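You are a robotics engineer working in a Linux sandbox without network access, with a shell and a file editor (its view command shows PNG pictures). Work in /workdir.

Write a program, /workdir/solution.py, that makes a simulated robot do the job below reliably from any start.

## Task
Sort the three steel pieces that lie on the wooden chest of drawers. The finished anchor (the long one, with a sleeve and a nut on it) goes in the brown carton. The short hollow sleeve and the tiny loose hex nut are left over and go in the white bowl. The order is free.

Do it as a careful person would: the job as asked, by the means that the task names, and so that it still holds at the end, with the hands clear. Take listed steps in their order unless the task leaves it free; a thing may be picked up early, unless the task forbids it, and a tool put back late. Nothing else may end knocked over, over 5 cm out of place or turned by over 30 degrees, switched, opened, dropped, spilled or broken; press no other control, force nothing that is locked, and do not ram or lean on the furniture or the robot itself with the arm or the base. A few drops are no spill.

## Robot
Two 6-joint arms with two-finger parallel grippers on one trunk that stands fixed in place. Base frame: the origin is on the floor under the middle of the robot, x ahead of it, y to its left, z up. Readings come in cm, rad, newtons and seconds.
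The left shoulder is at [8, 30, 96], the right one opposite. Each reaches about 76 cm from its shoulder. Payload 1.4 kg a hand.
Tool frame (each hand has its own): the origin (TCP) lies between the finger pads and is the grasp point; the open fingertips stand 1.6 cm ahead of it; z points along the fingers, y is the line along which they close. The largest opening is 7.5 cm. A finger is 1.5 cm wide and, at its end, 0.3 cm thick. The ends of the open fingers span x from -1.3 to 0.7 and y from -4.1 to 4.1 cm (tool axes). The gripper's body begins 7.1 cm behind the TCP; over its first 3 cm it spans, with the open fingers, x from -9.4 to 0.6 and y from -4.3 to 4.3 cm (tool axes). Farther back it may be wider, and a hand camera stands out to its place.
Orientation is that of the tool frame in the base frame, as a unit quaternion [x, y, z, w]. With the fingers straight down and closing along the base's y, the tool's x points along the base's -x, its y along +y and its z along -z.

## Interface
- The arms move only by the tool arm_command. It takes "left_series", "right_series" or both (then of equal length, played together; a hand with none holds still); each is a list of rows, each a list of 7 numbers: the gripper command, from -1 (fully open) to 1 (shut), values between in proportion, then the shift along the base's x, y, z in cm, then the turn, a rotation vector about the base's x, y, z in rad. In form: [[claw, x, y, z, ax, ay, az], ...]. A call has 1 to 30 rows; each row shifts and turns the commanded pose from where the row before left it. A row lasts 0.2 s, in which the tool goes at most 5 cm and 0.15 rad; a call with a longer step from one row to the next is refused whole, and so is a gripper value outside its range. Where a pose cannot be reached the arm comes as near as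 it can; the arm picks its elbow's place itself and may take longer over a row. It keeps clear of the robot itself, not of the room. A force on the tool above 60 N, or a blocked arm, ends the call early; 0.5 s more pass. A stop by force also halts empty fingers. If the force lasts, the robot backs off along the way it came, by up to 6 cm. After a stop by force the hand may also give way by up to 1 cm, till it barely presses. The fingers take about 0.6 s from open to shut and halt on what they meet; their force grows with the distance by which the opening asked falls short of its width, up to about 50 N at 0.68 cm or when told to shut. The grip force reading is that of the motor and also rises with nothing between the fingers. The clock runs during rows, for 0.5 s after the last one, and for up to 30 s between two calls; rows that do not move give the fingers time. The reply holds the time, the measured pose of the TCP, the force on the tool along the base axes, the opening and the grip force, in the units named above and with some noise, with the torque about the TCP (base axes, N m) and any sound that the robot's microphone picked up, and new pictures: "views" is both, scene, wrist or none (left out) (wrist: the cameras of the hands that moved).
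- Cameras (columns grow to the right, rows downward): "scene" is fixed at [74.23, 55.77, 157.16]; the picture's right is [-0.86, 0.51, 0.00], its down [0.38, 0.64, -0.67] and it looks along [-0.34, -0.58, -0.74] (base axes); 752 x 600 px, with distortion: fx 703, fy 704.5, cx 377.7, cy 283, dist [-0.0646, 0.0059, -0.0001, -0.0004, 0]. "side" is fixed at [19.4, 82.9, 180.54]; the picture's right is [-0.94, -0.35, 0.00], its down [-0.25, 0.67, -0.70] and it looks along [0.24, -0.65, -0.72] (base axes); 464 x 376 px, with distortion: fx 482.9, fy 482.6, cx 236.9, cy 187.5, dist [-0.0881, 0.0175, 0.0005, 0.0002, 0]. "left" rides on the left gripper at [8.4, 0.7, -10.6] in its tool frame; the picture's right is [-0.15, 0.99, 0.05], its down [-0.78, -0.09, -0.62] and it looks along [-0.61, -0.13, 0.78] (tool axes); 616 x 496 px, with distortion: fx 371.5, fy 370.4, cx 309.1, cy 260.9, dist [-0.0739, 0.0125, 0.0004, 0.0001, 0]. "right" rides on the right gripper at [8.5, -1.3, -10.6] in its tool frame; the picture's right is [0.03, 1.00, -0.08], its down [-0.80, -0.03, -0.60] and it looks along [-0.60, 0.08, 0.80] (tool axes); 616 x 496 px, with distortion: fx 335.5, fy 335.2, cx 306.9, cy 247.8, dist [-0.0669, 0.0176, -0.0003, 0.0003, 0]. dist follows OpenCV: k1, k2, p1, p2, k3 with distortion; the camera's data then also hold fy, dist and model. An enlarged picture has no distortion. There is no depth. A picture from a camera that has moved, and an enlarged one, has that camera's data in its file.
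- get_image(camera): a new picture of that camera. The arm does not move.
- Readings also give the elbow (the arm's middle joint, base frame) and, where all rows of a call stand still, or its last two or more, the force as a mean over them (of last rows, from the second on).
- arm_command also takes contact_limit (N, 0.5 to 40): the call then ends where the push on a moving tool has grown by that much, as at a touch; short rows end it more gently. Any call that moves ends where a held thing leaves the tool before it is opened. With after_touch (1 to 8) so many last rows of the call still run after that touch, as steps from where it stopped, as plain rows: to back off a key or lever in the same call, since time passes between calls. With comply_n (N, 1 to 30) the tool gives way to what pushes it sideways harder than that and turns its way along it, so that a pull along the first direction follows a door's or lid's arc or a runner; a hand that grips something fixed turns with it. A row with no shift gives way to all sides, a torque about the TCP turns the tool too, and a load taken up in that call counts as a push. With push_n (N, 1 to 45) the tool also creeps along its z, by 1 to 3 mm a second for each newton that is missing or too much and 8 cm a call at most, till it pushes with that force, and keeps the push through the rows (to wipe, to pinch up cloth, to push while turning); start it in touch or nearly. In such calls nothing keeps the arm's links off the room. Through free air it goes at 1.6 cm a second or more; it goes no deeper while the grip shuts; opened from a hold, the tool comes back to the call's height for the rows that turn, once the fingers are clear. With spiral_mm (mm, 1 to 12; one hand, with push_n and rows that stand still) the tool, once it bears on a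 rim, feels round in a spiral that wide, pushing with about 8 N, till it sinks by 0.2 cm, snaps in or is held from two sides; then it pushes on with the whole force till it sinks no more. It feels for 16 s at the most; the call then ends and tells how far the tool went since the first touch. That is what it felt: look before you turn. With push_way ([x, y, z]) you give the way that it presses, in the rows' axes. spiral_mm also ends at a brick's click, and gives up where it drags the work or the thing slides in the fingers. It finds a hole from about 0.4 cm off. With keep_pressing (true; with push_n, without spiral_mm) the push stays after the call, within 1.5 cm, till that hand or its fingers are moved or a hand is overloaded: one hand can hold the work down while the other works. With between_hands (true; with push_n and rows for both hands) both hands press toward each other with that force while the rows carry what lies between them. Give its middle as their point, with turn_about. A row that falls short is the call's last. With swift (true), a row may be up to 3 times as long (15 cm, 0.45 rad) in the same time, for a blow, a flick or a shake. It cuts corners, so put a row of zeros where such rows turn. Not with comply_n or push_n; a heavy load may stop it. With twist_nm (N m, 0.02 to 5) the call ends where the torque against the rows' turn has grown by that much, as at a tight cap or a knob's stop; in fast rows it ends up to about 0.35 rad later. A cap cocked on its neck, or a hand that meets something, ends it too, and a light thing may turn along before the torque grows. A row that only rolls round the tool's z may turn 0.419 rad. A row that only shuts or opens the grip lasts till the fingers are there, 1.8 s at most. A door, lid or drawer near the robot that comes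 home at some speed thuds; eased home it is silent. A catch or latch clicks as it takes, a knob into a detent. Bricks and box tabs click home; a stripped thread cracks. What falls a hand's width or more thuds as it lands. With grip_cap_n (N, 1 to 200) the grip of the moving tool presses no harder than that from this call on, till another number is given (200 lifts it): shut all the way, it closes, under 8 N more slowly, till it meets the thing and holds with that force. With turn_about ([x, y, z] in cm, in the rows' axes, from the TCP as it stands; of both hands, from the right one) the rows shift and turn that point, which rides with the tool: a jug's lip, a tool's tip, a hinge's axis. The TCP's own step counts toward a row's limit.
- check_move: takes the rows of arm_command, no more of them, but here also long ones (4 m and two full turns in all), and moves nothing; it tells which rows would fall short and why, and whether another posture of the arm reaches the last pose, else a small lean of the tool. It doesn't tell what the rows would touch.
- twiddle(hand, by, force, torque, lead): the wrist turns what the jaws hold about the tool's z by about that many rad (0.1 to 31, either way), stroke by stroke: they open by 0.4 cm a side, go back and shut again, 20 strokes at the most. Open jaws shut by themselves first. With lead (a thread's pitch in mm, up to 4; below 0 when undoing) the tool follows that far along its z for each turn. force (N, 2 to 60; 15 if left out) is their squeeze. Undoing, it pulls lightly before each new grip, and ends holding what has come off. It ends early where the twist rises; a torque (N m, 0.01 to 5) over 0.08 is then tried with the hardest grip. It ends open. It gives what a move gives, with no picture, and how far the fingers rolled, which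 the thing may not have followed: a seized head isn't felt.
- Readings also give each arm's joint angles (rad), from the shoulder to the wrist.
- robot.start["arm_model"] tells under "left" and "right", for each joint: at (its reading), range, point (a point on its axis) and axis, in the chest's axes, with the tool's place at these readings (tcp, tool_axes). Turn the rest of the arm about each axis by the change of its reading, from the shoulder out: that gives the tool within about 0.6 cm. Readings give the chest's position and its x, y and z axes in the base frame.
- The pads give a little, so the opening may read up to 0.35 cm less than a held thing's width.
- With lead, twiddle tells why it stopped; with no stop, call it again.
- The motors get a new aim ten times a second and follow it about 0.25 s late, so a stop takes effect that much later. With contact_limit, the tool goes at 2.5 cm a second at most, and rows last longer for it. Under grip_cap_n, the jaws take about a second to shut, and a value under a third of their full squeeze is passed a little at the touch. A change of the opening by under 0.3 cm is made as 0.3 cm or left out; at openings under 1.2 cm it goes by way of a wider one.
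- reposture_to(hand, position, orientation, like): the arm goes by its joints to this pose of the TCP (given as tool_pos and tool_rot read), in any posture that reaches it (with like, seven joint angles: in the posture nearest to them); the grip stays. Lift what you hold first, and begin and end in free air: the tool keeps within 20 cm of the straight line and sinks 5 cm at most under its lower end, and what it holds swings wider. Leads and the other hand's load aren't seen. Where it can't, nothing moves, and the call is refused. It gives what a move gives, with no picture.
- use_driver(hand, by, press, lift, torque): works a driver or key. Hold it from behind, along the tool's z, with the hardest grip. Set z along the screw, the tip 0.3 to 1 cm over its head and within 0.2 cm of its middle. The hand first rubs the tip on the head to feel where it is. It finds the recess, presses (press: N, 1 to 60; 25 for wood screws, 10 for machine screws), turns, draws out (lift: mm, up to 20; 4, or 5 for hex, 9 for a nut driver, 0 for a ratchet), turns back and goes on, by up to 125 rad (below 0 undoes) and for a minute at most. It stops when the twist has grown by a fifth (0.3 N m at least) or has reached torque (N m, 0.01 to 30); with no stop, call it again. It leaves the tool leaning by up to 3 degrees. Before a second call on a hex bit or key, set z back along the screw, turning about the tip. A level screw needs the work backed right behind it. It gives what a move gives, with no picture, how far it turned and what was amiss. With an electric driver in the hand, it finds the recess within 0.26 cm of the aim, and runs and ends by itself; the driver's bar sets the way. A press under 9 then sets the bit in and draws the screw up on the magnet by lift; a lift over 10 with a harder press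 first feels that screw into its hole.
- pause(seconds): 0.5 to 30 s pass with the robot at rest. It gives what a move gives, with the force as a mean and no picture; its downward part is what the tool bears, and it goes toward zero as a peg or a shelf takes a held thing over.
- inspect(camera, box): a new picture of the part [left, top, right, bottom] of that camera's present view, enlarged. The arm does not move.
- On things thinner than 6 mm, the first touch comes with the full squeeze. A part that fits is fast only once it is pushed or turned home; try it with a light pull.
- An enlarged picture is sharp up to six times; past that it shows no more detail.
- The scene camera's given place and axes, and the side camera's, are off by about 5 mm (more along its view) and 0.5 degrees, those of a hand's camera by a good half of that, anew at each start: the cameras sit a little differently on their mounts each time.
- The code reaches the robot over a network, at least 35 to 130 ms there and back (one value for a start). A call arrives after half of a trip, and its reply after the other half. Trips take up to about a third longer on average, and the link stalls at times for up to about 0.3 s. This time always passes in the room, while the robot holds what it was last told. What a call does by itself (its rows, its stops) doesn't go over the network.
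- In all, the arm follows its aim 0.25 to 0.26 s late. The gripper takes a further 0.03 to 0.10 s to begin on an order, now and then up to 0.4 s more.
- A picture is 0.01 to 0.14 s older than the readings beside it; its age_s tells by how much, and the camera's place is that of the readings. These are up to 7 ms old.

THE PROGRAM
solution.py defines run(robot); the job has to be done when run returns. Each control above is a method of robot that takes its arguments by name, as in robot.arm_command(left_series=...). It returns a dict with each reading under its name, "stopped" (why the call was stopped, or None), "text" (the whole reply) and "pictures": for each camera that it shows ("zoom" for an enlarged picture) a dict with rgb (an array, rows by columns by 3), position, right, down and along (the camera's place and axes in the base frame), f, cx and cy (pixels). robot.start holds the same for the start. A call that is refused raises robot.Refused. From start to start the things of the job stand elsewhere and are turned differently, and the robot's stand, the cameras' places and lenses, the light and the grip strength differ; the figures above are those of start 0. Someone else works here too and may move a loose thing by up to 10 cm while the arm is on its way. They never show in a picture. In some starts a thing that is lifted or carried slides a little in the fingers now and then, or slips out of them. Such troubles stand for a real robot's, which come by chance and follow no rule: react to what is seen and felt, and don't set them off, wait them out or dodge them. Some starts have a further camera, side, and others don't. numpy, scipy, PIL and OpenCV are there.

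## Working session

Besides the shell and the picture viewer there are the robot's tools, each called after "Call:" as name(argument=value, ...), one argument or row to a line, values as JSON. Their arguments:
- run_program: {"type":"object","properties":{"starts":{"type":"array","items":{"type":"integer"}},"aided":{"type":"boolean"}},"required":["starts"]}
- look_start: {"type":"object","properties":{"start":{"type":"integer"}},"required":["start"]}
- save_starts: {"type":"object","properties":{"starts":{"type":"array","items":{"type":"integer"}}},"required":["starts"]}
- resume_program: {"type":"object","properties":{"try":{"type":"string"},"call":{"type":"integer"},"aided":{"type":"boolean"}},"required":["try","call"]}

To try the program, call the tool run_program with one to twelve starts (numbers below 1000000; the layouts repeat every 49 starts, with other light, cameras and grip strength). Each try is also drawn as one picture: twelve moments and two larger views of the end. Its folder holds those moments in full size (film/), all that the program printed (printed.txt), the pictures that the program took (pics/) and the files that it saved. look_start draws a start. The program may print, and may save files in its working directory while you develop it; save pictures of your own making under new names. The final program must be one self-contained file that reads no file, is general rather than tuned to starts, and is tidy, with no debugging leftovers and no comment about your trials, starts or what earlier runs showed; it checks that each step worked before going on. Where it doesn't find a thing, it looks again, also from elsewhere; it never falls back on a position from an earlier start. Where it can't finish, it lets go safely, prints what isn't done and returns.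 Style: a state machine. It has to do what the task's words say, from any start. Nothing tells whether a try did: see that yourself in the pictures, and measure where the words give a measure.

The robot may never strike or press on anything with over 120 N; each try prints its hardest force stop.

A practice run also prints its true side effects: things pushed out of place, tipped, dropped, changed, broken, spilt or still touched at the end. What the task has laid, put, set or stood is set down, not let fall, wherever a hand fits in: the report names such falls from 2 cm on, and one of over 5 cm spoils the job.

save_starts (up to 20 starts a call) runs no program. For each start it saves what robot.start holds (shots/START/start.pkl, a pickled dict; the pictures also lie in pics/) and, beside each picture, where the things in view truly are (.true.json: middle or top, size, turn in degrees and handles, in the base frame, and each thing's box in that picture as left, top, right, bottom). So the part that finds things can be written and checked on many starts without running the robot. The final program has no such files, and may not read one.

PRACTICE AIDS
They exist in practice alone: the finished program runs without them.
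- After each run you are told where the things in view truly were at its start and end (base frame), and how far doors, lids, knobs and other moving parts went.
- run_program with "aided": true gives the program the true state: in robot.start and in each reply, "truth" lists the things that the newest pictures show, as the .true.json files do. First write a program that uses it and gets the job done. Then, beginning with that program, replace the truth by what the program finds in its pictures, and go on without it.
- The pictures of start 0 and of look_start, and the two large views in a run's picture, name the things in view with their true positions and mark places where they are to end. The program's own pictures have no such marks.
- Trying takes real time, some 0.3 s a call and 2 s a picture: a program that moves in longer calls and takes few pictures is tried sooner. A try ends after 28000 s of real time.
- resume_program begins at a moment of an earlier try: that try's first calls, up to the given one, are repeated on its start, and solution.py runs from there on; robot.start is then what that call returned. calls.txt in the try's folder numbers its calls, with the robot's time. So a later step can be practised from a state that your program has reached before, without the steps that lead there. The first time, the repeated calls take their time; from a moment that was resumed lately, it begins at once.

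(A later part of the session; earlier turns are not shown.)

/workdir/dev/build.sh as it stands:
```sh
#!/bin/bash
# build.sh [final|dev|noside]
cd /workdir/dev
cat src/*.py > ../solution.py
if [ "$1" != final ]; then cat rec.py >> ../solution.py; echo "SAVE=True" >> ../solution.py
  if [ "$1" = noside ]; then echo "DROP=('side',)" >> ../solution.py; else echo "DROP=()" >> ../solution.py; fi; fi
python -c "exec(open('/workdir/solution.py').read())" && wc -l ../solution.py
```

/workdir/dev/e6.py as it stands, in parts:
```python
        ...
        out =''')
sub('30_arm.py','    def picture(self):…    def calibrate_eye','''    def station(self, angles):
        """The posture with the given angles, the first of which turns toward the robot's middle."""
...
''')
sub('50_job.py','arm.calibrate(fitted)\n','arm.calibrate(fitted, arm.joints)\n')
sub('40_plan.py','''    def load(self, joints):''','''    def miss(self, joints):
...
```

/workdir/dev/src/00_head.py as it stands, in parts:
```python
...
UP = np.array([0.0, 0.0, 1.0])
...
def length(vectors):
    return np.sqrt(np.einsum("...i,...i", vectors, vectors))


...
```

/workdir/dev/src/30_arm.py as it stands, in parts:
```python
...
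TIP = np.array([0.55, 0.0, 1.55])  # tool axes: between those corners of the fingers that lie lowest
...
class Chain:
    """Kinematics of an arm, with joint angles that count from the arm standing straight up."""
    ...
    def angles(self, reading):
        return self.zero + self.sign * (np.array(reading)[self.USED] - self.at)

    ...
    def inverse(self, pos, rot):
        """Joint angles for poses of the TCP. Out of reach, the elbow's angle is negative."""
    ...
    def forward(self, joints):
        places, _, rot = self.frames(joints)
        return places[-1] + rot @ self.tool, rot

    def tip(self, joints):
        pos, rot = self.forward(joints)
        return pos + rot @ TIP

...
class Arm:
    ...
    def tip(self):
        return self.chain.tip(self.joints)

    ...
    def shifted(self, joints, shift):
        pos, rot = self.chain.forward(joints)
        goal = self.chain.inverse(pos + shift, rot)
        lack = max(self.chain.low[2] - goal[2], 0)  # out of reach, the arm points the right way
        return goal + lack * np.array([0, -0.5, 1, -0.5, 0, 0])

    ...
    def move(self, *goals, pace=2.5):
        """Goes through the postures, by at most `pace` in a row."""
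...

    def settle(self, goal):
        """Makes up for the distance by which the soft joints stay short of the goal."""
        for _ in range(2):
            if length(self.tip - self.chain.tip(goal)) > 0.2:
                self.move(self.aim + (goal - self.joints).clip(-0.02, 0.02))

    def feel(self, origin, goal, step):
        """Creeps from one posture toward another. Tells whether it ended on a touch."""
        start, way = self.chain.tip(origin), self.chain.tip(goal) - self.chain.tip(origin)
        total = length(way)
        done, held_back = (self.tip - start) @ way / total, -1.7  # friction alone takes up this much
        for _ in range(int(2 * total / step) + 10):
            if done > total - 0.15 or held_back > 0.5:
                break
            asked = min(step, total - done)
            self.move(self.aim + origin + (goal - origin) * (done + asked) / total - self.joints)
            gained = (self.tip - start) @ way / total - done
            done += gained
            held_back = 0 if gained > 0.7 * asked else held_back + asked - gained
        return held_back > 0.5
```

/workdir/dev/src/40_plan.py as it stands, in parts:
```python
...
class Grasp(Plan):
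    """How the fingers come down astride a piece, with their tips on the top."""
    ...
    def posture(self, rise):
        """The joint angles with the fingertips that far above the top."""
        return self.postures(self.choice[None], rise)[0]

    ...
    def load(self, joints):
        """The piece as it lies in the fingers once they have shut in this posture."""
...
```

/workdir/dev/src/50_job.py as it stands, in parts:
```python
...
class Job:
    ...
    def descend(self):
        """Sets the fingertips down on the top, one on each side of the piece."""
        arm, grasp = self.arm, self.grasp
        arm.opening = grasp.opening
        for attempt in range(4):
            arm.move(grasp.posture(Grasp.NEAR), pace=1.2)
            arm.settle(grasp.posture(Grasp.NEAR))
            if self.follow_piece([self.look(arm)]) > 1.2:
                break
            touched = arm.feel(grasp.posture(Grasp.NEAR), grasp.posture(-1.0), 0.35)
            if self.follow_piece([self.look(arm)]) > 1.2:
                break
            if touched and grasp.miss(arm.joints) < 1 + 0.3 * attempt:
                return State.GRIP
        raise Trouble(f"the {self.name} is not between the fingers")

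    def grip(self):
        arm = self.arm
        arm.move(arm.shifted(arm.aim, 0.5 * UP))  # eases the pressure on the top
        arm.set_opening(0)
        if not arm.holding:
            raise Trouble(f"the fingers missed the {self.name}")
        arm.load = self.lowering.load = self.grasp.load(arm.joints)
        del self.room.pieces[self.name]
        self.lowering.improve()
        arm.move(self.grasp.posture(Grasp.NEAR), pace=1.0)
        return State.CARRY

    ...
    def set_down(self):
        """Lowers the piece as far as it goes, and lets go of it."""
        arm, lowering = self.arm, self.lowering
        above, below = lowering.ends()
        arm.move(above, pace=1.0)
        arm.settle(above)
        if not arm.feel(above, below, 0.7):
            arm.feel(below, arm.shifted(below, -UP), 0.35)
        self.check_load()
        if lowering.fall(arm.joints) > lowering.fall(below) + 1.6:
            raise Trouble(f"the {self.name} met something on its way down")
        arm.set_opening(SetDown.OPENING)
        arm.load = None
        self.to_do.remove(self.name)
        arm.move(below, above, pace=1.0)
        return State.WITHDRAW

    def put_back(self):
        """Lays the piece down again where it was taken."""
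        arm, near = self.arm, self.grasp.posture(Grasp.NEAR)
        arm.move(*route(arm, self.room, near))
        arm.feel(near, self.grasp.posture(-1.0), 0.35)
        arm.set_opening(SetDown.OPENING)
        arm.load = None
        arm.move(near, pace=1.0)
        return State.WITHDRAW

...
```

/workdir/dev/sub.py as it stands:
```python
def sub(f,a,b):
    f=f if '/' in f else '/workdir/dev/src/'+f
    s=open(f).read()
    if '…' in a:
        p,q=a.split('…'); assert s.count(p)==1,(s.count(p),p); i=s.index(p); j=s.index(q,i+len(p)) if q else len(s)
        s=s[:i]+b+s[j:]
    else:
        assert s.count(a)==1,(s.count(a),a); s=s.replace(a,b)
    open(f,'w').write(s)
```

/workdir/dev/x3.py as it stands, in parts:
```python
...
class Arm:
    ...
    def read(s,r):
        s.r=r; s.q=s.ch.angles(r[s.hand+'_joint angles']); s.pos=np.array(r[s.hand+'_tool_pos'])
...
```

View /workdir/runs/006_start13/film.png

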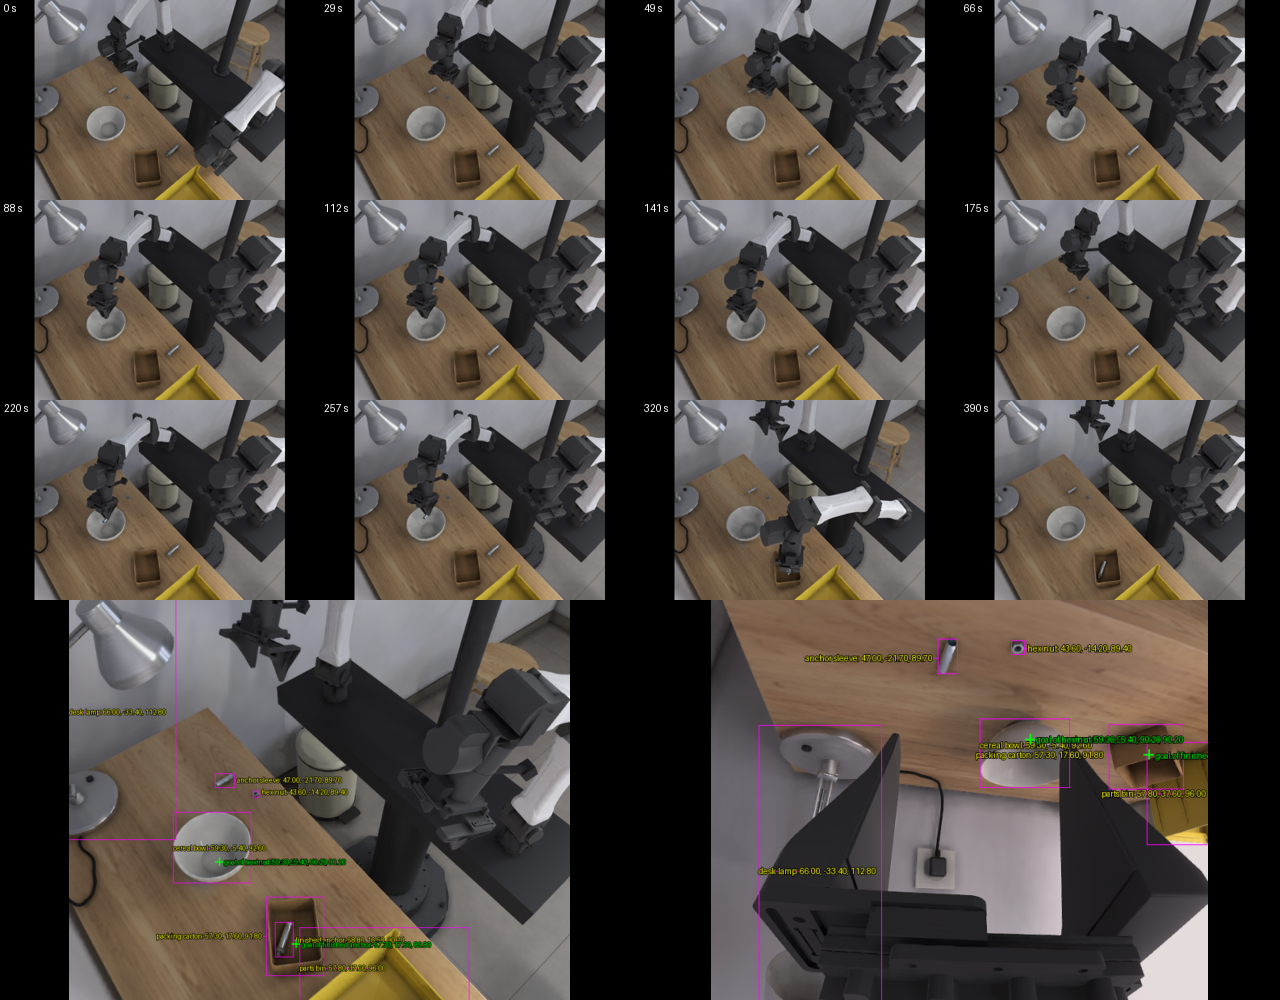

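```bash
cd /workdir/dev; cat > steps.py <<'E'
import glob,sys,pickle
exec(''.join(open(f).read() for f in sorted(glob.glob('/workdir/dev/src/[0123]*.py'))))
np.set_printoptions(suppress=True,linewidth=220,precision=2)
def steps(run,hand):
    L=pickle.load(open(f'/workdir/runs/{run}/log.pkl','rb')); s=L[0][2]; ch=Chain(s,hand); q=ch.angles(s[hand+'_joint angles']); P,R=ch.forward(q)
    for i,(n,kw,r) in enumerate(L):
        if hand+'_series' not in kw: continue
        t0=P+R@TIP
        for row in kw[hand+'_series']: P=P+row[1:4]; R=Rotation.from_rotvec(row[4:]).as_matrix()@R
        q0,q=q,ch.angles(r[hand+'_joint angles'])
        if r['stopped']: P,R=ch.forward(q)
        yield i,len(kw[hand+'_series']),P+R@TIP-t0,ch.tip(q)-ch.tip(q0),P+R@TIP-ch.tip(q),(1000*(ch.inverse(P,R)-q)).round(),r
if __name__=='__main__':
    h=sys.argv[2]; rg=[tuple(map(int,a.split('-'))) for a in sys.argv[3:]]
    for i,n,c,g,l,j,r in steps(sys.argv[1],h):
        if any(a<=i<=b for a,b in rg): print(i,n,'cmd',c,'got',g,'lag',l,j,'F',r[h+'_ft_force'],r['time_s'])
E
python steps.py 006_start13 right 26-35 37-60 70-72 79-85 92-100; grep -n feel ../runs/006_start13/trace.txt | cut -c1-150 | tail -22
```

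```text
26 5 cmd [ 2.45  1.32 -4.59] got [ 2.47  1.4  -4.52] lag [-0.06 -0.02 -0.55] [ 1. 10.  7. -7.  2.  4.] F [-0.5, -1.4, 0.9] 33.2
27 1 cmd [-0.07 -0.02 -0.55] got [-0.07  0.04 -0.61] lag [-0.06 -0.07 -0.49] [ 1.  7.  8. -8.  6.  3.] F [0.6, -0.6, 2.2] 34.0
29 1 cmd [-0.01  0.1  -0.35] got [-0.02 -0.01 -0.44] lag [-0.05  0.03 -0.4 ] [ 5.  5.  8. -9. 10.  8.] F [1.5, 0.9, 1.5] 35.2
30 1 cmd [ 0.02  0.11 -0.35] got [ 0.02  0.17 -0.22] lag [-0.05 -0.03 -0.53] [ -1.   7.  11. -12.   0.   4.] F [-0.1, -0.1, 1.5] 36.0
31 1 cmd [ 0.01 -0.06 -0.36] got [-0.1  -0.09 -0.62] lag [ 0.06 -0.01 -0.27] [-2. 10. -5.  1. -2.  2.] F [1.5, 0.1, 1.3] 36.7
32 1 cmd [ 0.11  0.03 -0.36] got [-0.01 -0.   -0.38] lag [ 0.18  0.02 -0.25] [-3.  9. -2. -7. -5. -1.] F [-1.7, -0.8, 0.6] 37.5
33 1 cmd [ 0.12  0.03 -0.36] got [ 0.34  0.11 -0.3 ] lag [-0.04 -0.06 -0.31] [-3.  6.  3. -3. -4.  0.] F [1.7, 0.9, 2.8] 38.3
34 1 cmd [-0.23 -0.09 -0.35] got [0. 0. 0.] lag [-0.28 -0.15 -0.66] [ -2.   6.  17. -10.  -2.   2.] F [3.3, 1.7, 4.1] 39.1
35 1 cmd [-0.24 -0.09 -0.35] got [ 0.03 -0.03 -0.01] lag [-0.54 -0.21 -1.  ] [-1.  9. 23. -9. -3.  4.] F [3.8, 1.9, 6.2] 39.9
37 3 cmd [ 0.36 -0.06  2.96] got [-0.36 -0.26  1.25] lag [ 0.18 -0.01  0.71] [ -2.  -9. -14.  12.  -0.   0.] F [1.8, 1.6, -1.8] 41.4
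38 1 cmd [ 0.17 -0.02  0.72] got [-0.01 -0.04  0.62] lag [0.36 0.02 0.8 ] [ -4. -11. -13.   4.  -3.   1.] F [0.2, -0.2, -3.4] 42.2
39 1 cmd [0.19 0.03 0.09] got [ 0.04 -0.1  -0.  ] lag [0.52 0.15 0.9 ] [ -2. -13. -12.  -5.  -2.   1.] F [0.0, 0.1, -2.4] 43.0
41 1 cmd [ 0.15  0.1  -0.35] got [0.45 0.28 0.17] lag [ 0.21 -0.03  0.38] [ -3. -11.   3.  -8.  -1.   0.] F [8.0, 3.4, 1.0] 44.3
42 1 cmd [-0.32 -0.19 -0.36] got [-0.12 -0.14 -0.22] lag [ 0.01 -0.08  0.25] [-2. -9.  4. -3. -1. -1.] F [4.5, 1.6, 0.5] 45.1
43 1 cmd [-0.19 -0.05 -0.35] got [-0.29 -0.03 -0.31] lag [ 0.11 -0.09  0.21] [-3. -4. -1. -0. -1. -2.] F [4.5, 2.5, 1.4] 45.9
44 1 cmd [ 0.11 -0.01 -0.35] got [ 0.03  0.01 -0.09] lag [ 0.18 -0.12 -0.06] [-4.  3. -2. -3. -0. -3.] F [-2.6, -0.7, -1.2] 46.7
45 1 cmd [ 0.07 -0.02 -0.36] got [ 0.1  -0.05  0.01] lag [ 0.16 -0.09 -0.42] [-3. 12.  0. -7.  0. -3.] F [-0.8, 1.0, 0.4] 47.5
47 1 cmd [-0.17  0.15  1.02] got [-0.35 -0.06  0.16] lag [0.34 0.12 0.44] [ -0.   0. -16.   5.   0.  -2.] F [-2.9, -0.3, -1.8] 48.6
48 1 cmd [0.33 0.11 0.44] got [0.45 0.21 0.77] lag [0.21 0.02 0.11] [-1.  1. -4. -3.  2.  1.] F [-3.4, -0.9, -2.6] 49.4
49 1 cmd [-0.12 -0.09 -0.33] got [ 0.02 -0.08 -0.05] lag [ 0.07  0.01 -0.17] [ 1.  1.  6. -9.  5.  4.] F [1.5, 2.1, 2.3] 50.2
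51 1 cmd [-0.18 -0.01 -0.35] got [-0.09  0.04 -0.3 ] lag [-0.01 -0.04 -0.21] [ 1.  2.  5. -6.  6.  5.] F [2.3, 0.4, 1.2] 51.4
52 1 cmd [-0.07 -0.05 -0.35] got [-0.04  0.02 -0.17] lag [-0.04 -0.11 -0.39] [-0.  5.  7. -6.  5.  4.] F [-0.3, -0.7, -0.1] 52.2
53 1 cmd [-0.03 -0.07 -0.35] got [-0.05 -0.16 -0.31] lag [-0.03 -0.02 -0.43] [ 2. 10.  2. -3.  6.  3.] F [3.8, 1.8, 2.1] 53.0
54 1 cmd [ 0.03  0.09 -0.35] got [-0.06  0.11 -0.22] lag [ 0.06 -0.03 -0.57] [ 1. 15. -0. -5.  5.  1.] F [2.3, 0.8, 3.0] 53.8
55 1 cmd [ 0.09 -0.02 -0.36] got [ 0.16  0.02 -0.43] lag [-0.01 -0.07 -0.49] [ 1. 13. -1. -1.  5.  0.] F [1.1, -0.2, 1.2] 54.5
56 1 cmd [-0.07 -0.03 -0.35] got [-0.    0.01 -0.31] lag [-0.08 -0.11 -0.54] [-1.  8.  9. -9.  2. -1.] F [2.2, 0.9, 2.2] 55.3
57 1 cmd [-0.07 -0.04 -0.36] got [-0.03 -0.05 -0.34] lag [-0.11 -0.1  -0.56] [ -2.   5.  15. -14.  -3.  -2.] F [0.7, -0.1, 2.1] 56.1
58 1 cmd [-0.04  0.01 -0.36] got [ 0.04 -0.06 -0.2 ] lag [-0.2  -0.04 -0.71] [ -0.   9.  15. -13.  -2.  -0.] F [0.0, 0.4, 3.6] 56.9
59 1 cmd [-0.09  0.06 -0.35] got [-0.04  0.12 -0.02] lag [-0.24 -0.1  -1.04] [ -2.  19.  12. -10.  -4.   1.] F [-2.6, 0.0, 5.9] 57.7
60 1 cmd [-0.05 -0.06 -0.35] got [ 0.05 -0.12 -0.  ] lag [-0.34 -0.05 -1.39] [ 1. 30. 10. -8. -3.  2.] F [-3.6, -1.7, 5.4] 58.5
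70 1 cmd [0.02 0.1  0.43] got [0.01 0.17 0.48] lag [0.09 0.17 0.  ] [ 2.  6. -9. -1.  3.  6.] F [7.6, 2.9, 2.6] 69.7
71 1 cmd [ 0.28  0.26 -0.64] got [ 0.24  0.27 -0.95] lag [0.13 0.16 0.32] [  2.  11. -30.  10.   1.   5.] F [-5.1, -3.3, -2.3] 70.5
72 1 cmd [ 0.26  0.1  -0.6 ] got [ 0.14  0.07 -0.03] lag [ 0.25  0.19 -0.25] [  1.   6.   3. -14.   0.   4.] F [-2.9, -1.9, -1.3] 71.2
79 1 cmd [ 0.15  0.15 -0.13] got [ 0.14  0.21 -0.2 ] lag [0.19 0.07 0.03] [ -1.  18. -34.  13.  -3.  -5.] F [3.5, 2.1, 1.9] 76.7
80 1 cmd [ 0.02 -0.01 -0.46] got [ 0.01 -0.03 -0.18] lag [ 0.2   0.09 -0.25] [ -1.  36. -60.  28.  -4.  -8.] F [-0.1, 0.2, 0.9] 77.5
81 1 cmd [-0.06 -0.02 -0.5 ] got [ 0.  -0.1 -1.1] lag [0.13 0.17 0.35] [  1.  18. -47.  20.  -3.  -9.] F [6.2, 2.9, 1.8] 78.3
82 1 cmd [ 0.63  0.42 -0.55] got [ 0.71  0.45 -0.77] lag [0.05 0.14 0.58] [ 2. -6. -5. -1. -2. -8.] F [11.5, 5.5, 3.3] 79.2
83 1 cmd [-0.03 -0.   -0.58] got [-0.03 -0.01 -0.95] lag [0.05 0.15 0.95] [  2. -21.  11. -12.  -1.  -6.] F [8.7, 4.5, 2.3] 80.0
84 1 cmd [ 0.07  0.05 -0.57] got [ 0.    0.06 -0.51] lag [0.11 0.14 0.89] [  2.  -5. -19.   7.   1.  -4.] F [-2.3, -1.9, -1.6] 80.8
85 1 cmd [ 0.09  0.   -0.58] got [ 0.12 -0.02 -0.08] lag [0.09 0.16 0.39] [  2.   8. -27.  14.  -1.  -2.] F [11.6, 4.5, 3.0] 81.6
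92 1 cmd [ 0.07 -0.17 -0.03] got [ 0.05 -0.03 -0.14] lag [ 0.15 -0.03  0.58] [ -1.   6. -30.  13.   0.  -4.] F [7.6, 4.0, 1.3] 87.0
93 1 cmd [ 0.02 -0.08  0.23] got [ 0.01 -0.15  0.22] lag [0.15 0.04 0.59] [ -0.   6. -31.  11.   0.  -3.] F [-8.2, -4.2, -5.1] 88.0
94 1 cmd [0.13 0.12 0.36] got [0.16 0.18 0.58] lag [ 0.12 -0.02  0.37] [ -1.  12. -35.  17.  -1.  -2.] F [-5.1, -2.4, -3.1] 88.8
95 1 cmd [ 0.09 -0.   -0.67] got [ 0.12  0.06 -0.15] lag [ 0.09 -0.08 -0.15] [ -2.  20. -34.  20.  -2.  -2.] F [6.2, 3.1, 2.3] 89.6
96 1 cmd [-0.01 -0.05 -0.67] got [-0.06  0.03 -0.56] lag [ 0.14 -0.16 -0.26] [ -3.  10. -10.   4.   1.  -1.] F [4.8, 1.9, 1.7] 90.5
97 1 cmd [ 0.16 -0.03 -0.64] got [ 0.02 -0.12 -1.62] lag [ 0.28 -0.06  0.72] [ -2.   3. -27.   7.   3.   0.] F [5.5, 2.2, 1.6] 91.3
98 1 cmd [ 0.38  0.21 -0.57] got [ 0.4   0.18 -0.32] lag [ 0.26 -0.03  0.47] [ -3.  -8.   5. -13.  -2.   0.] F [-0.1, -0.9, -0.5] 92.1
99 1 cmd [-0.01  0.04 -0.6 ] got [ 0.02  0.05 -1.33] lag [ 0.23 -0.04  1.19] [ -3.  -9. -21.   7.  -4.   0.] F [-0.7, 0.2, -0.9] 93.1
100 1 cmd [ 0.06  0.04 -0.6 ] got [ 0.19  0.09 -0.18] lag [ 0.1  -0.09  0.78] [ -4. -14.   1.  -3.  -6.   0.] F [13.0, 6.9, 3.3] 93.9
41: feel True calls 51 60 tip [ 43.72 -15.17  89.78] goal [ 43.6  -15.12  88.84] lag [ 1. 30. 10. -8. -3.  2.] w 3.98
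54: feel True calls 71 72 tip [59.07 -6.02 98.68] goal [59.16 -6.   90.99] lag [  1.   6.   3. -14.   0.   4.] w 1.4
62: feel True calls 82 85 tip [59.6  -5.82 96.04] goal [59.15 -5.97 90.99] lag [  2.   8. -27.  14.  -1.  -2.] w 1.4
70: feel True calls 95 100 tip [59.68 -5.76 95.74] goal [59.15 -5.97 90.99] lag [ -4. -14.   1.  -3.  -6.   0.] w 1.4
78: feel True calls 110 119 tip [59.61 -5.74 93.76] goal [59.15 -5.97 90.99] lag [ -4. -15.  20. -17.  -4.   2.] w 1.4
86: feel True calls 128 133 tip [59.44 -5.82 96.17] goal [59.15 -5.97 90.99] lag [-3.  4. -8. -6. -4. -1.] w 1.4
94: feel True calls 143 146 tip [59.44 -5.96 97.57] goal [59.15 -5.97 90.99] lag [ -1.  -7.  11. -13.  -4.  -1.] w 1.4
102: feel True calls 156 158 tip [59.51 -5.89 97.73] goal [59.15 -5.97 90.99] lag [ 3. -0.  7. -4. -3.  1.] w 1.4
110: feel True calls 168 172 tip [59.52 -5.75 96.45] goal [59.15 -5.97 90.99] lag [-0. -2. -1. -6.  2.  5.] w 1.4
113: feel True calls 175 179 tip [ 43.65 -15.06  90.36] goal [ 43.6  -15.08  88.84] lag [-1.  7.  1. -0.  4. -0.] w 1.4
131: feel True calls 197 204 tip [ 46.73 -22.31  89.81] goal [ 46.68 -22.29  88.85] lag [  1.  21.  15. -24.   8.  -0.] w 3.98
143: feel True calls 216 217 tip [57.68 -6.41 98.48] goal [58.91 -6.08 90.62] lag [  0.   2.  10. -12.  -1.  -4.] w 1.05
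150: feel True calls 225 226 tip [57.87 -6.51 98.36] goal [58.93 -6.07 90.63] lag [ -3.  36. -56.  30.  -4.  -6.] w 1.05
157: feel True calls 235 238 tip [58.13 -6.5  97.59] goal [58.93 -6.07 90.63] lag [ -7.  17. -21.  10.  -1.  -6.] w 1.05
165: feel True calls 248 251 tip [58.38 -6.28 96.17] goal [58.93 -6.07 90.63] lag [ -2.  18. -44.  23.  -1.  -1.] w 1.05
173: feel True calls 260 264 tip [58.07 -6.5  96.3 ] goal [58.93 -6.07 90.63] lag [ -1.  15. -45.  12.   3.   2.] w 1.05
180: feel True calls 273 276 tip [57.96 -6.43 97.22] goal [58.93 -6.07 90.63] lag [  1.  51. -84.  42.   2.   3.] w 1.05
188: feel True calls 286 290 tip [58.24 -6.34 96.41] goal [58.93 -6.07 90.63] lag [ -3.  22. -26.  14.   2.  -5.] w 1.05
196: feel True calls 298 299 tip [57.9  -6.43 98.33] goal [58.93 -6.07 90.63] lag [ -5.  32. -49.  23.  -2.  -1.] w 1.05
199: feel True calls 302 309 tip [ 46.91 -22.31  89.72] goal [ 46.68 -22.27  88.85] lag [ -2.   3.  23. -19.   2.  -7.] w 1.05
217: feel True calls 326 332 tip [44.91 17.03 89.81] goal [44.85 17.01 88.85] lag [ -0.  11.  16. -17.   4.  -5.] w 4.02
230: feel True calls 345 354 tip [57.53 16.67 92.16] goal [57.32 16.26 90.6 ] lag [  2.  29. -26.  15.   4.  -7.] w 1.05
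```

```bash
cd /workdir/dev; cat > e7.py <<'E'
from sub import sub
sub('30_arm.py','    def settle(self, goal):…','''    def settle(self, goal):
        """Makes up for the distance by which the soft joints stay short of the goal."""
        for _ in range(2):
            if length(self.tip - self.chain.tip(goal)) > 0.35:
                self.move(self.aim + 0.8 * (goal - self.joints), pace=0.25)

    def feel(self, origin, goal, step, within):
        """Creeps from one posture to another, till it is there or lags too far behind its aim.

        Over the last stretch, `within`, a light touch is enough to end the move.
        """
        start, way = self.chain.tip(origin), self.chain.tip(goal) - self.chain.tip(origin)
        total, stalled = length(way), False
        for _ in range(int((total + 5) / step)):
            done, aimed = (self.chain.tip(np.array([self.joints, self.aim])) - start) @ way / total
            if done > total - 0.2:
                return True
            if aimed - done > (0.9 if stalled and done > total - within else 2.0):
                break
            stray = self.joints - origin - (goal - origin) * done / total
            advance = (goal - origin) * min(step, total - done) / total
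            self.move(self.aim + advance - (0.2 if stalled else 0.7) * stray, pace=0.2)
            stalled = (self.tip - start) @ way / total - done < 0.25 * step
        return False


''')
sub('50_job.py','touched = arm.feel(grasp.posture(Grasp.NEAR), grasp.posture(-1.0), 0.35)','arm.feel(grasp.posture(Grasp.NEAR), grasp.posture(-0.8), 0.35, 1.1)')
sub('50_job.py','if touched and grasp.miss','if grasp.miss')
sub('50_job.py','''        if not arm.feel(above, below, 0.7):
            arm.feel(below, arm.shifted(below, -UP), 0.35)''','''        if arm.feel(above, below, 0.8, 1.0):
            arm.feel(below, arm.shifted(below, -UP), 0.4, 1.5)''')
sub('50_job.py','arm.feel(near, self.grasp.posture(-1.0), 0.35)','arm.feel(near, self.grasp.posture(-0.8), 0.35, 1.5)')
sub('50_job.py','arm.shifted(arm.aim, 0.5 * UP))','arm.shifted(arm.aim, 0.3 * UP))')
E
python e7.py; ./build.sh dev
```

```text
1441 ../solution.py
```

Call:
run_program(
  starts=[3,0,7,25,1,11],
  aided=true,
)

```text
start 3: the program ran to its end; ended at 201 s after 170 calls; force stops 0; side effects: none; picture: runs/007_start3/film.png
truly, at the start (base frame, cm): finished anchor middle [47.0, 17.5, 93.4], turned -93.0 degrees; packing carton middle [63.9, 15.9, 95.5], turned -116.0 degrees; anchor sleeve middle [46.9, -23.2, 93.2], turned -93.0 degrees; cereal bowl middle [58.8, -5.0, 96.5], turned 91.0 degrees; hex nut middle [43.0, -13.3, 93.0], turned -120.0 degrees; parts bin middle [64.0, 37.1, 98.8], turned -88.0 degrees
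truly, at the end (base frame, cm): finished anchor middle [64.1, 17.2, 93.8], turned -109.0 degrees; packing carton middle [64.0, 15.8, 95.5], turned -116.0 degrees; anchor sleeve middle [59.4, -4.6, 94.8], turned -68.0 degrees; cereal bowl middle [59.6, -4.6, 96.5], turned 91.0 degrees; hex nut middle [59.5, -4.4, 93.9], turned -117.0 degrees; parts bin middle [64.0, 37.1, 98.8], turned -88.0 degrees; desk lamp middle [66.0, -36.1, 117.0], turned -113.0 degrees
truly, parts that move: top chest drawer slides from 0 (shut) to 399 (open) mm: 0 at the start, 0 to 0 on the way, 0 at the end; desk lamp switch slides from 0 (shut) to 2 (open) mm: -0 at the start, -0 to -0 on the way, -0 at the end; second chest drawer slides from 0 (shut) to 399 (open) mm: 0 at the start, 0 to 0 on the way, 0 at the end
Done: the anchor is in the carton, the sleeve and the nut are in the bowl.
cpu 39

start 0: the program ran to its end; ended at 216 s after 166 calls; force stops 0; side effects: none; picture: runs/007_start0/film.png
truly, at the start (base frame, cm): finished anchor middle [50.0, 23.0, 83.8], turned -84.0 degrees; packing carton middle [65.0, 23.4, 85.8], turned 87.0 degrees; anchor sleeve middle [56.0, -13.4, 83.7], turned -84.0 degrees; cereal bowl middle [64.3, 0.3, 86.2], turned 180.0 degrees; hex nut middle [50.0, -11.2, 83.5], turned 177.0 degrees; parts bin middle [55.8, 37.5, 89.7], turned -63.0 degrees; desk lamp middle [75.1, -22.1, 105.3], turned -104.0 degrees; desk lamp switch middle [80.8, -28.2, 85.3], slid to -0.0 (shut 0.0, open 0.2); top chest drawer middle [61.3, 8.6, 70.6], slid to 0.0 (shut 0.0, open 36.2)
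truly, at the end (base frame, cm): finished anchor middle [66.3, 22.7, 84.2], turned 172.0 degrees; packing carton middle [65.0, 23.4, 85.8], turned 87.0 degrees; anchor sleeve middle [65.8, 0.8, 85.1], turned -68.0 degrees; cereal bowl middle [64.3, 0.3, 86.2], turned 180.0 degrees; hex nut middle [65.8, 0.8, 84.2], turned -152.0 degrees; parts bin middle [55.8, 37.5, 89.7], turned -63.0 degrees
truly, parts that move: desk lamp switch slides from 0 (shut) to 2 (open) mm: -0 at the start, -0 to -0 on the way, -0 at the end; top chest drawer slides from 0 (shut) to 362 (open) mm: 0 at the start, 0 to 0 on the way, 0 at the end; second chest drawer slides from 0 (shut) to 362 (open) mm: 0 at the start, 0 to 0 on the way, 0 at the end
Done: the anchor is in the carton, the sleeve and the nut are in the bowl.
cpu 46

start 7: the program ran to its end; ended at 196 s after 161 calls; force stops 0; side effects: none; picture: runs/007_start7/film.png
truly, at the start (base frame, cm): finished anchor middle [57.1, 20.8, 93.2], turned -86.0 degrees; packing carton middle [74.6, 24.8, 95.3], turned 20.0 degrees; anchor sleeve middle [61.8, -19.8, 93.0], turned -86.0 degrees; cereal bowl middle [62.9, -3.7, 96.2], turned 104.0 degrees; hex nut middle [53.1, -11.1, 92.8], turned 135.0 degrees; parts bin middle [68.7, 42.0, 99.3], turned -86.0 degrees; top chest drawer middle [68.8, 4.3, 78.5], slid to 0.0 (shut 0.0, open 40.1)
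truly, at the end (base frame, cm): finished anchor middle [74.6, 23.4, 93.6], turned -85.0 degrees; packing carton middle [74.6, 24.8, 95.3], turned 19.0 degrees; anchor sleeve middle [63.4, -3.6, 94.6], turned -68.0 degrees; cereal bowl middle [62.7, -4.0, 96.2], turned 104.0 degrees; hex nut middle [63.7, -3.4, 93.6], turned 128.0 degrees; parts bin middle [68.7, 42.0, 99.3], turned -86.0 degrees
truly, parts that move: top chest drawer slides from 0 (shut) to 401 (open) mm: 0 at the start, 0 to 0 on the way, 0 at the end; second chest drawer slides from 0 (shut) to 401 (open) mm: 0 at the start, 0 to 0 on the way, 0 at the end; desk lamp switch slides from 0 (shut) to 2 (open) mm: -0 at the start, -0 to -0 on the way, -0 at the end
Done: the anchor is in the carton, the sleeve and the nut are in the bowl.
cpu 40

start 25: the program ran to its end; ended at 241 s after 192 calls; force stops 0; side effects: none; picture: runs/007_start25/film.png
truly, at the start (base frame, cm): finished anchor middle [55.9, 20.9, 92.4], turned -92.0 degrees; packing carton middle [73.9, 14.8, 94.6], turned -45.0 degrees; anchor sleeve middle [56.6, -19.7, 92.3], turned -92.0 degrees; cereal bowl middle [73.6, -4.6, 95.3], turned 160.0 degrees; hex nut middle [55.0, -11.0, 92.0], turned -46.0 degrees; parts bin middle [68.1, 37.5, 98.4], turned -90.0 degrees; top chest drawer middle [65.9, 3.5, 77.9], slid to 0.0 (shut 0.0, open 39.8); desk lamp switch middle [81.2, -39.7, 94.0], slid to -0.0 (shut 0.0, open 0.2); desk lamp middle [76.0, -32.1, 116.0], turned -112.0 degrees
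truly, at the end (base frame, cm): finished anchor middle [72.1, 16.2, 92.9], turned -128.0 degrees; packing carton middle [72.2, 14.7, 94.7], turned -43.0 degrees; anchor sleeve middle [73.5, -5.2, 93.2], turned -71.0 degrees; cereal bowl middle [72.8, -5.2, 95.3], turned 161.0 degrees; hex nut middle [73.8, -7.1, 93.3], turned 146.0 degrees; parts bin middle [68.1, 37.5, 98.4], turned -90.0 degrees
truly, parts that move: top chest drawer slides from 0 (shut) to 398 (open) mm: 0 at the start, 0 to 0 on the way, 0 at the end; desk lamp switch slides from 0 (shut) to 2 (open) mm: -0 at the start, -0 to -0 on the way, -0 at the end; second chest drawer slides from 0 (shut) to 398 (open) mm: 0 at the start, 0 to 0 on the way, 0 at the end
Done: the anchor is in the carton, the sleeve and the nut are in the bowl.
cpu 47

start 1: the program ran to its end; ended at 327 s after 284 calls; force stops 0; side effects: none; picture: runs/007_start1/film.png
truly, at the start (base frame, cm): finished anchor middle [44.4, 12.7, 92.5], turned -94.0 degrees; packing carton middle [63.2, 10.7, 94.5], turned -116.0 degrees; anchor sleeve middle [43.9, -27.6, 92.4], turned -94.0 degrees; cereal bowl middle [52.8, -13.6, 95.5], turned 66.0 degrees; hex nut middle [38.7, -21.6, 92.1], turned -102.0 degrees; parts bin middle [52.7, 30.1, 98.1], turned -92.0 degrees; desk lamp middle [62.7, -40.5, 115.9], turned -114.0 degrees
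truly, at the end (base frame, cm): finished anchor middle [62.9, 10.2, 92.9], turned -87.0 degrees; packing carton middle [62.6, 10.2, 94.5], turned -114.0 degrees; anchor sleeve middle [43.9, -27.6, 92.4], turned -94.0 degrees; cereal bowl middle [53.2, -13.4, 95.5], turned 66.0 degrees; hex nut middle [53.1, -13.4, 93.0], turned -99.0 degrees; parts bin middle [52.7, 30.1, 98.1], turned -92.0 degrees; desk lamp middle [62.7, -40.5, 115.9], turned -114.0 degrees
truly, parts that move: top chest drawer slides from 0 (shut) to 394 (open) mm: 0 at the start, 0 to 0 on the way, 0 at the end; desk lamp switch slides from 0 (shut) to 2 (open) mm: -0 at the start, -0 to -0 on the way, -0 at the end; second chest drawer slides from 0 (shut) to 394 (open) mm: 0 at the start, 0 to 0 on the way, 0 at the end
DESCEND: the sleeve is not between the fingers
DESCEND: the sleeve is not between the fingers
DESCEND: the sleeve is not between the fingers
DESCEND: the sleeve is not between the fingers
DESCEND: the sleeve is not between the fingers
DESCEND: the sleeve is not between the fingers
DESCEND: the sleeve is not between the fingers
DESCEND: the sleeve is not between the fingers
Not done: the sleeve is not known to be in the bowl.
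cpu 88

start 11: the program ran to its end; ended at 352 s after 278 calls; force stops 0; side effects: none; picture: runs/007_start11/film.png
truly, at the start (base frame, cm): finished anchor middle [52.7, 19.2, 89.5], turned -95.0 degrees; packing carton middle [61.9, 14.0, 91.6], turned 66.0 degrees; anchor sleeve middle [51.2, -19.9, 89.4], turned -95.0 degrees; cereal bowl middle [65.9, -4.6, 92.4], turned -3.0 degrees; hex nut middle [46.6, -18.4, 89.1], turned 51.0 degrees; parts bin middle [67.0, 32.8, 95.2], turned -129.0 degrees; top chest drawer middle [61.3, 1.8, 75.5], slid to 0.0 (shut 0.0, open 38.4); desk lamp switch middle [73.8, -40.5, 91.1], slid to -0.0 (shut 0.0, open 0.2); desk lamp middle [69.1, -33.0, 112.3], turned -115.0 degrees
truly, at the end (base frame, cm): finished anchor middle [62.2, 14.4, 89.9], turned 100.0 degrees; packing carton middle [61.8, 13.9, 91.6], turned 66.0 degrees; anchor sleeve middle [66.1, -4.3, 90.3], turned -66.0 degrees; cereal bowl middle [65.9, -4.6, 92.4], turned -3.0 degrees; hex nut middle [46.6, -18.4, 89.1], turned 51.0 degrees; parts bin middle [67.0, 32.8, 95.2], turned -129.0 degrees
truly, parts that move: top chest drawer slides from 0 (shut) to 384 (open) mm: 0 at the start, 0 to 0 on the way, 0 at the end; desk lamp switch slides from 0 (shut) to 2 (open) mm: -0 at the start, -0 to -0 on the way, -0 at the end; second chest drawer slides from 0 (shut) to 384 (open) mm: 0 at the start, 0 to 0 on the way, 0 at the end
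DESCEND: the nut is no longer in sight
DESCEND: the nut is no longer in sight
DESCEND: the nut is no longer in sight
DESCEND: the nut is no longer in sight
DESCEND: the nut is no longer in sight
DESCEND: the nut is no longer in sight
DESCEND: the nut is no longer in sight
DESCEND: the nut is no longer in sight
Not done: the nut is not known to be in the bowl.
cpu 102
```

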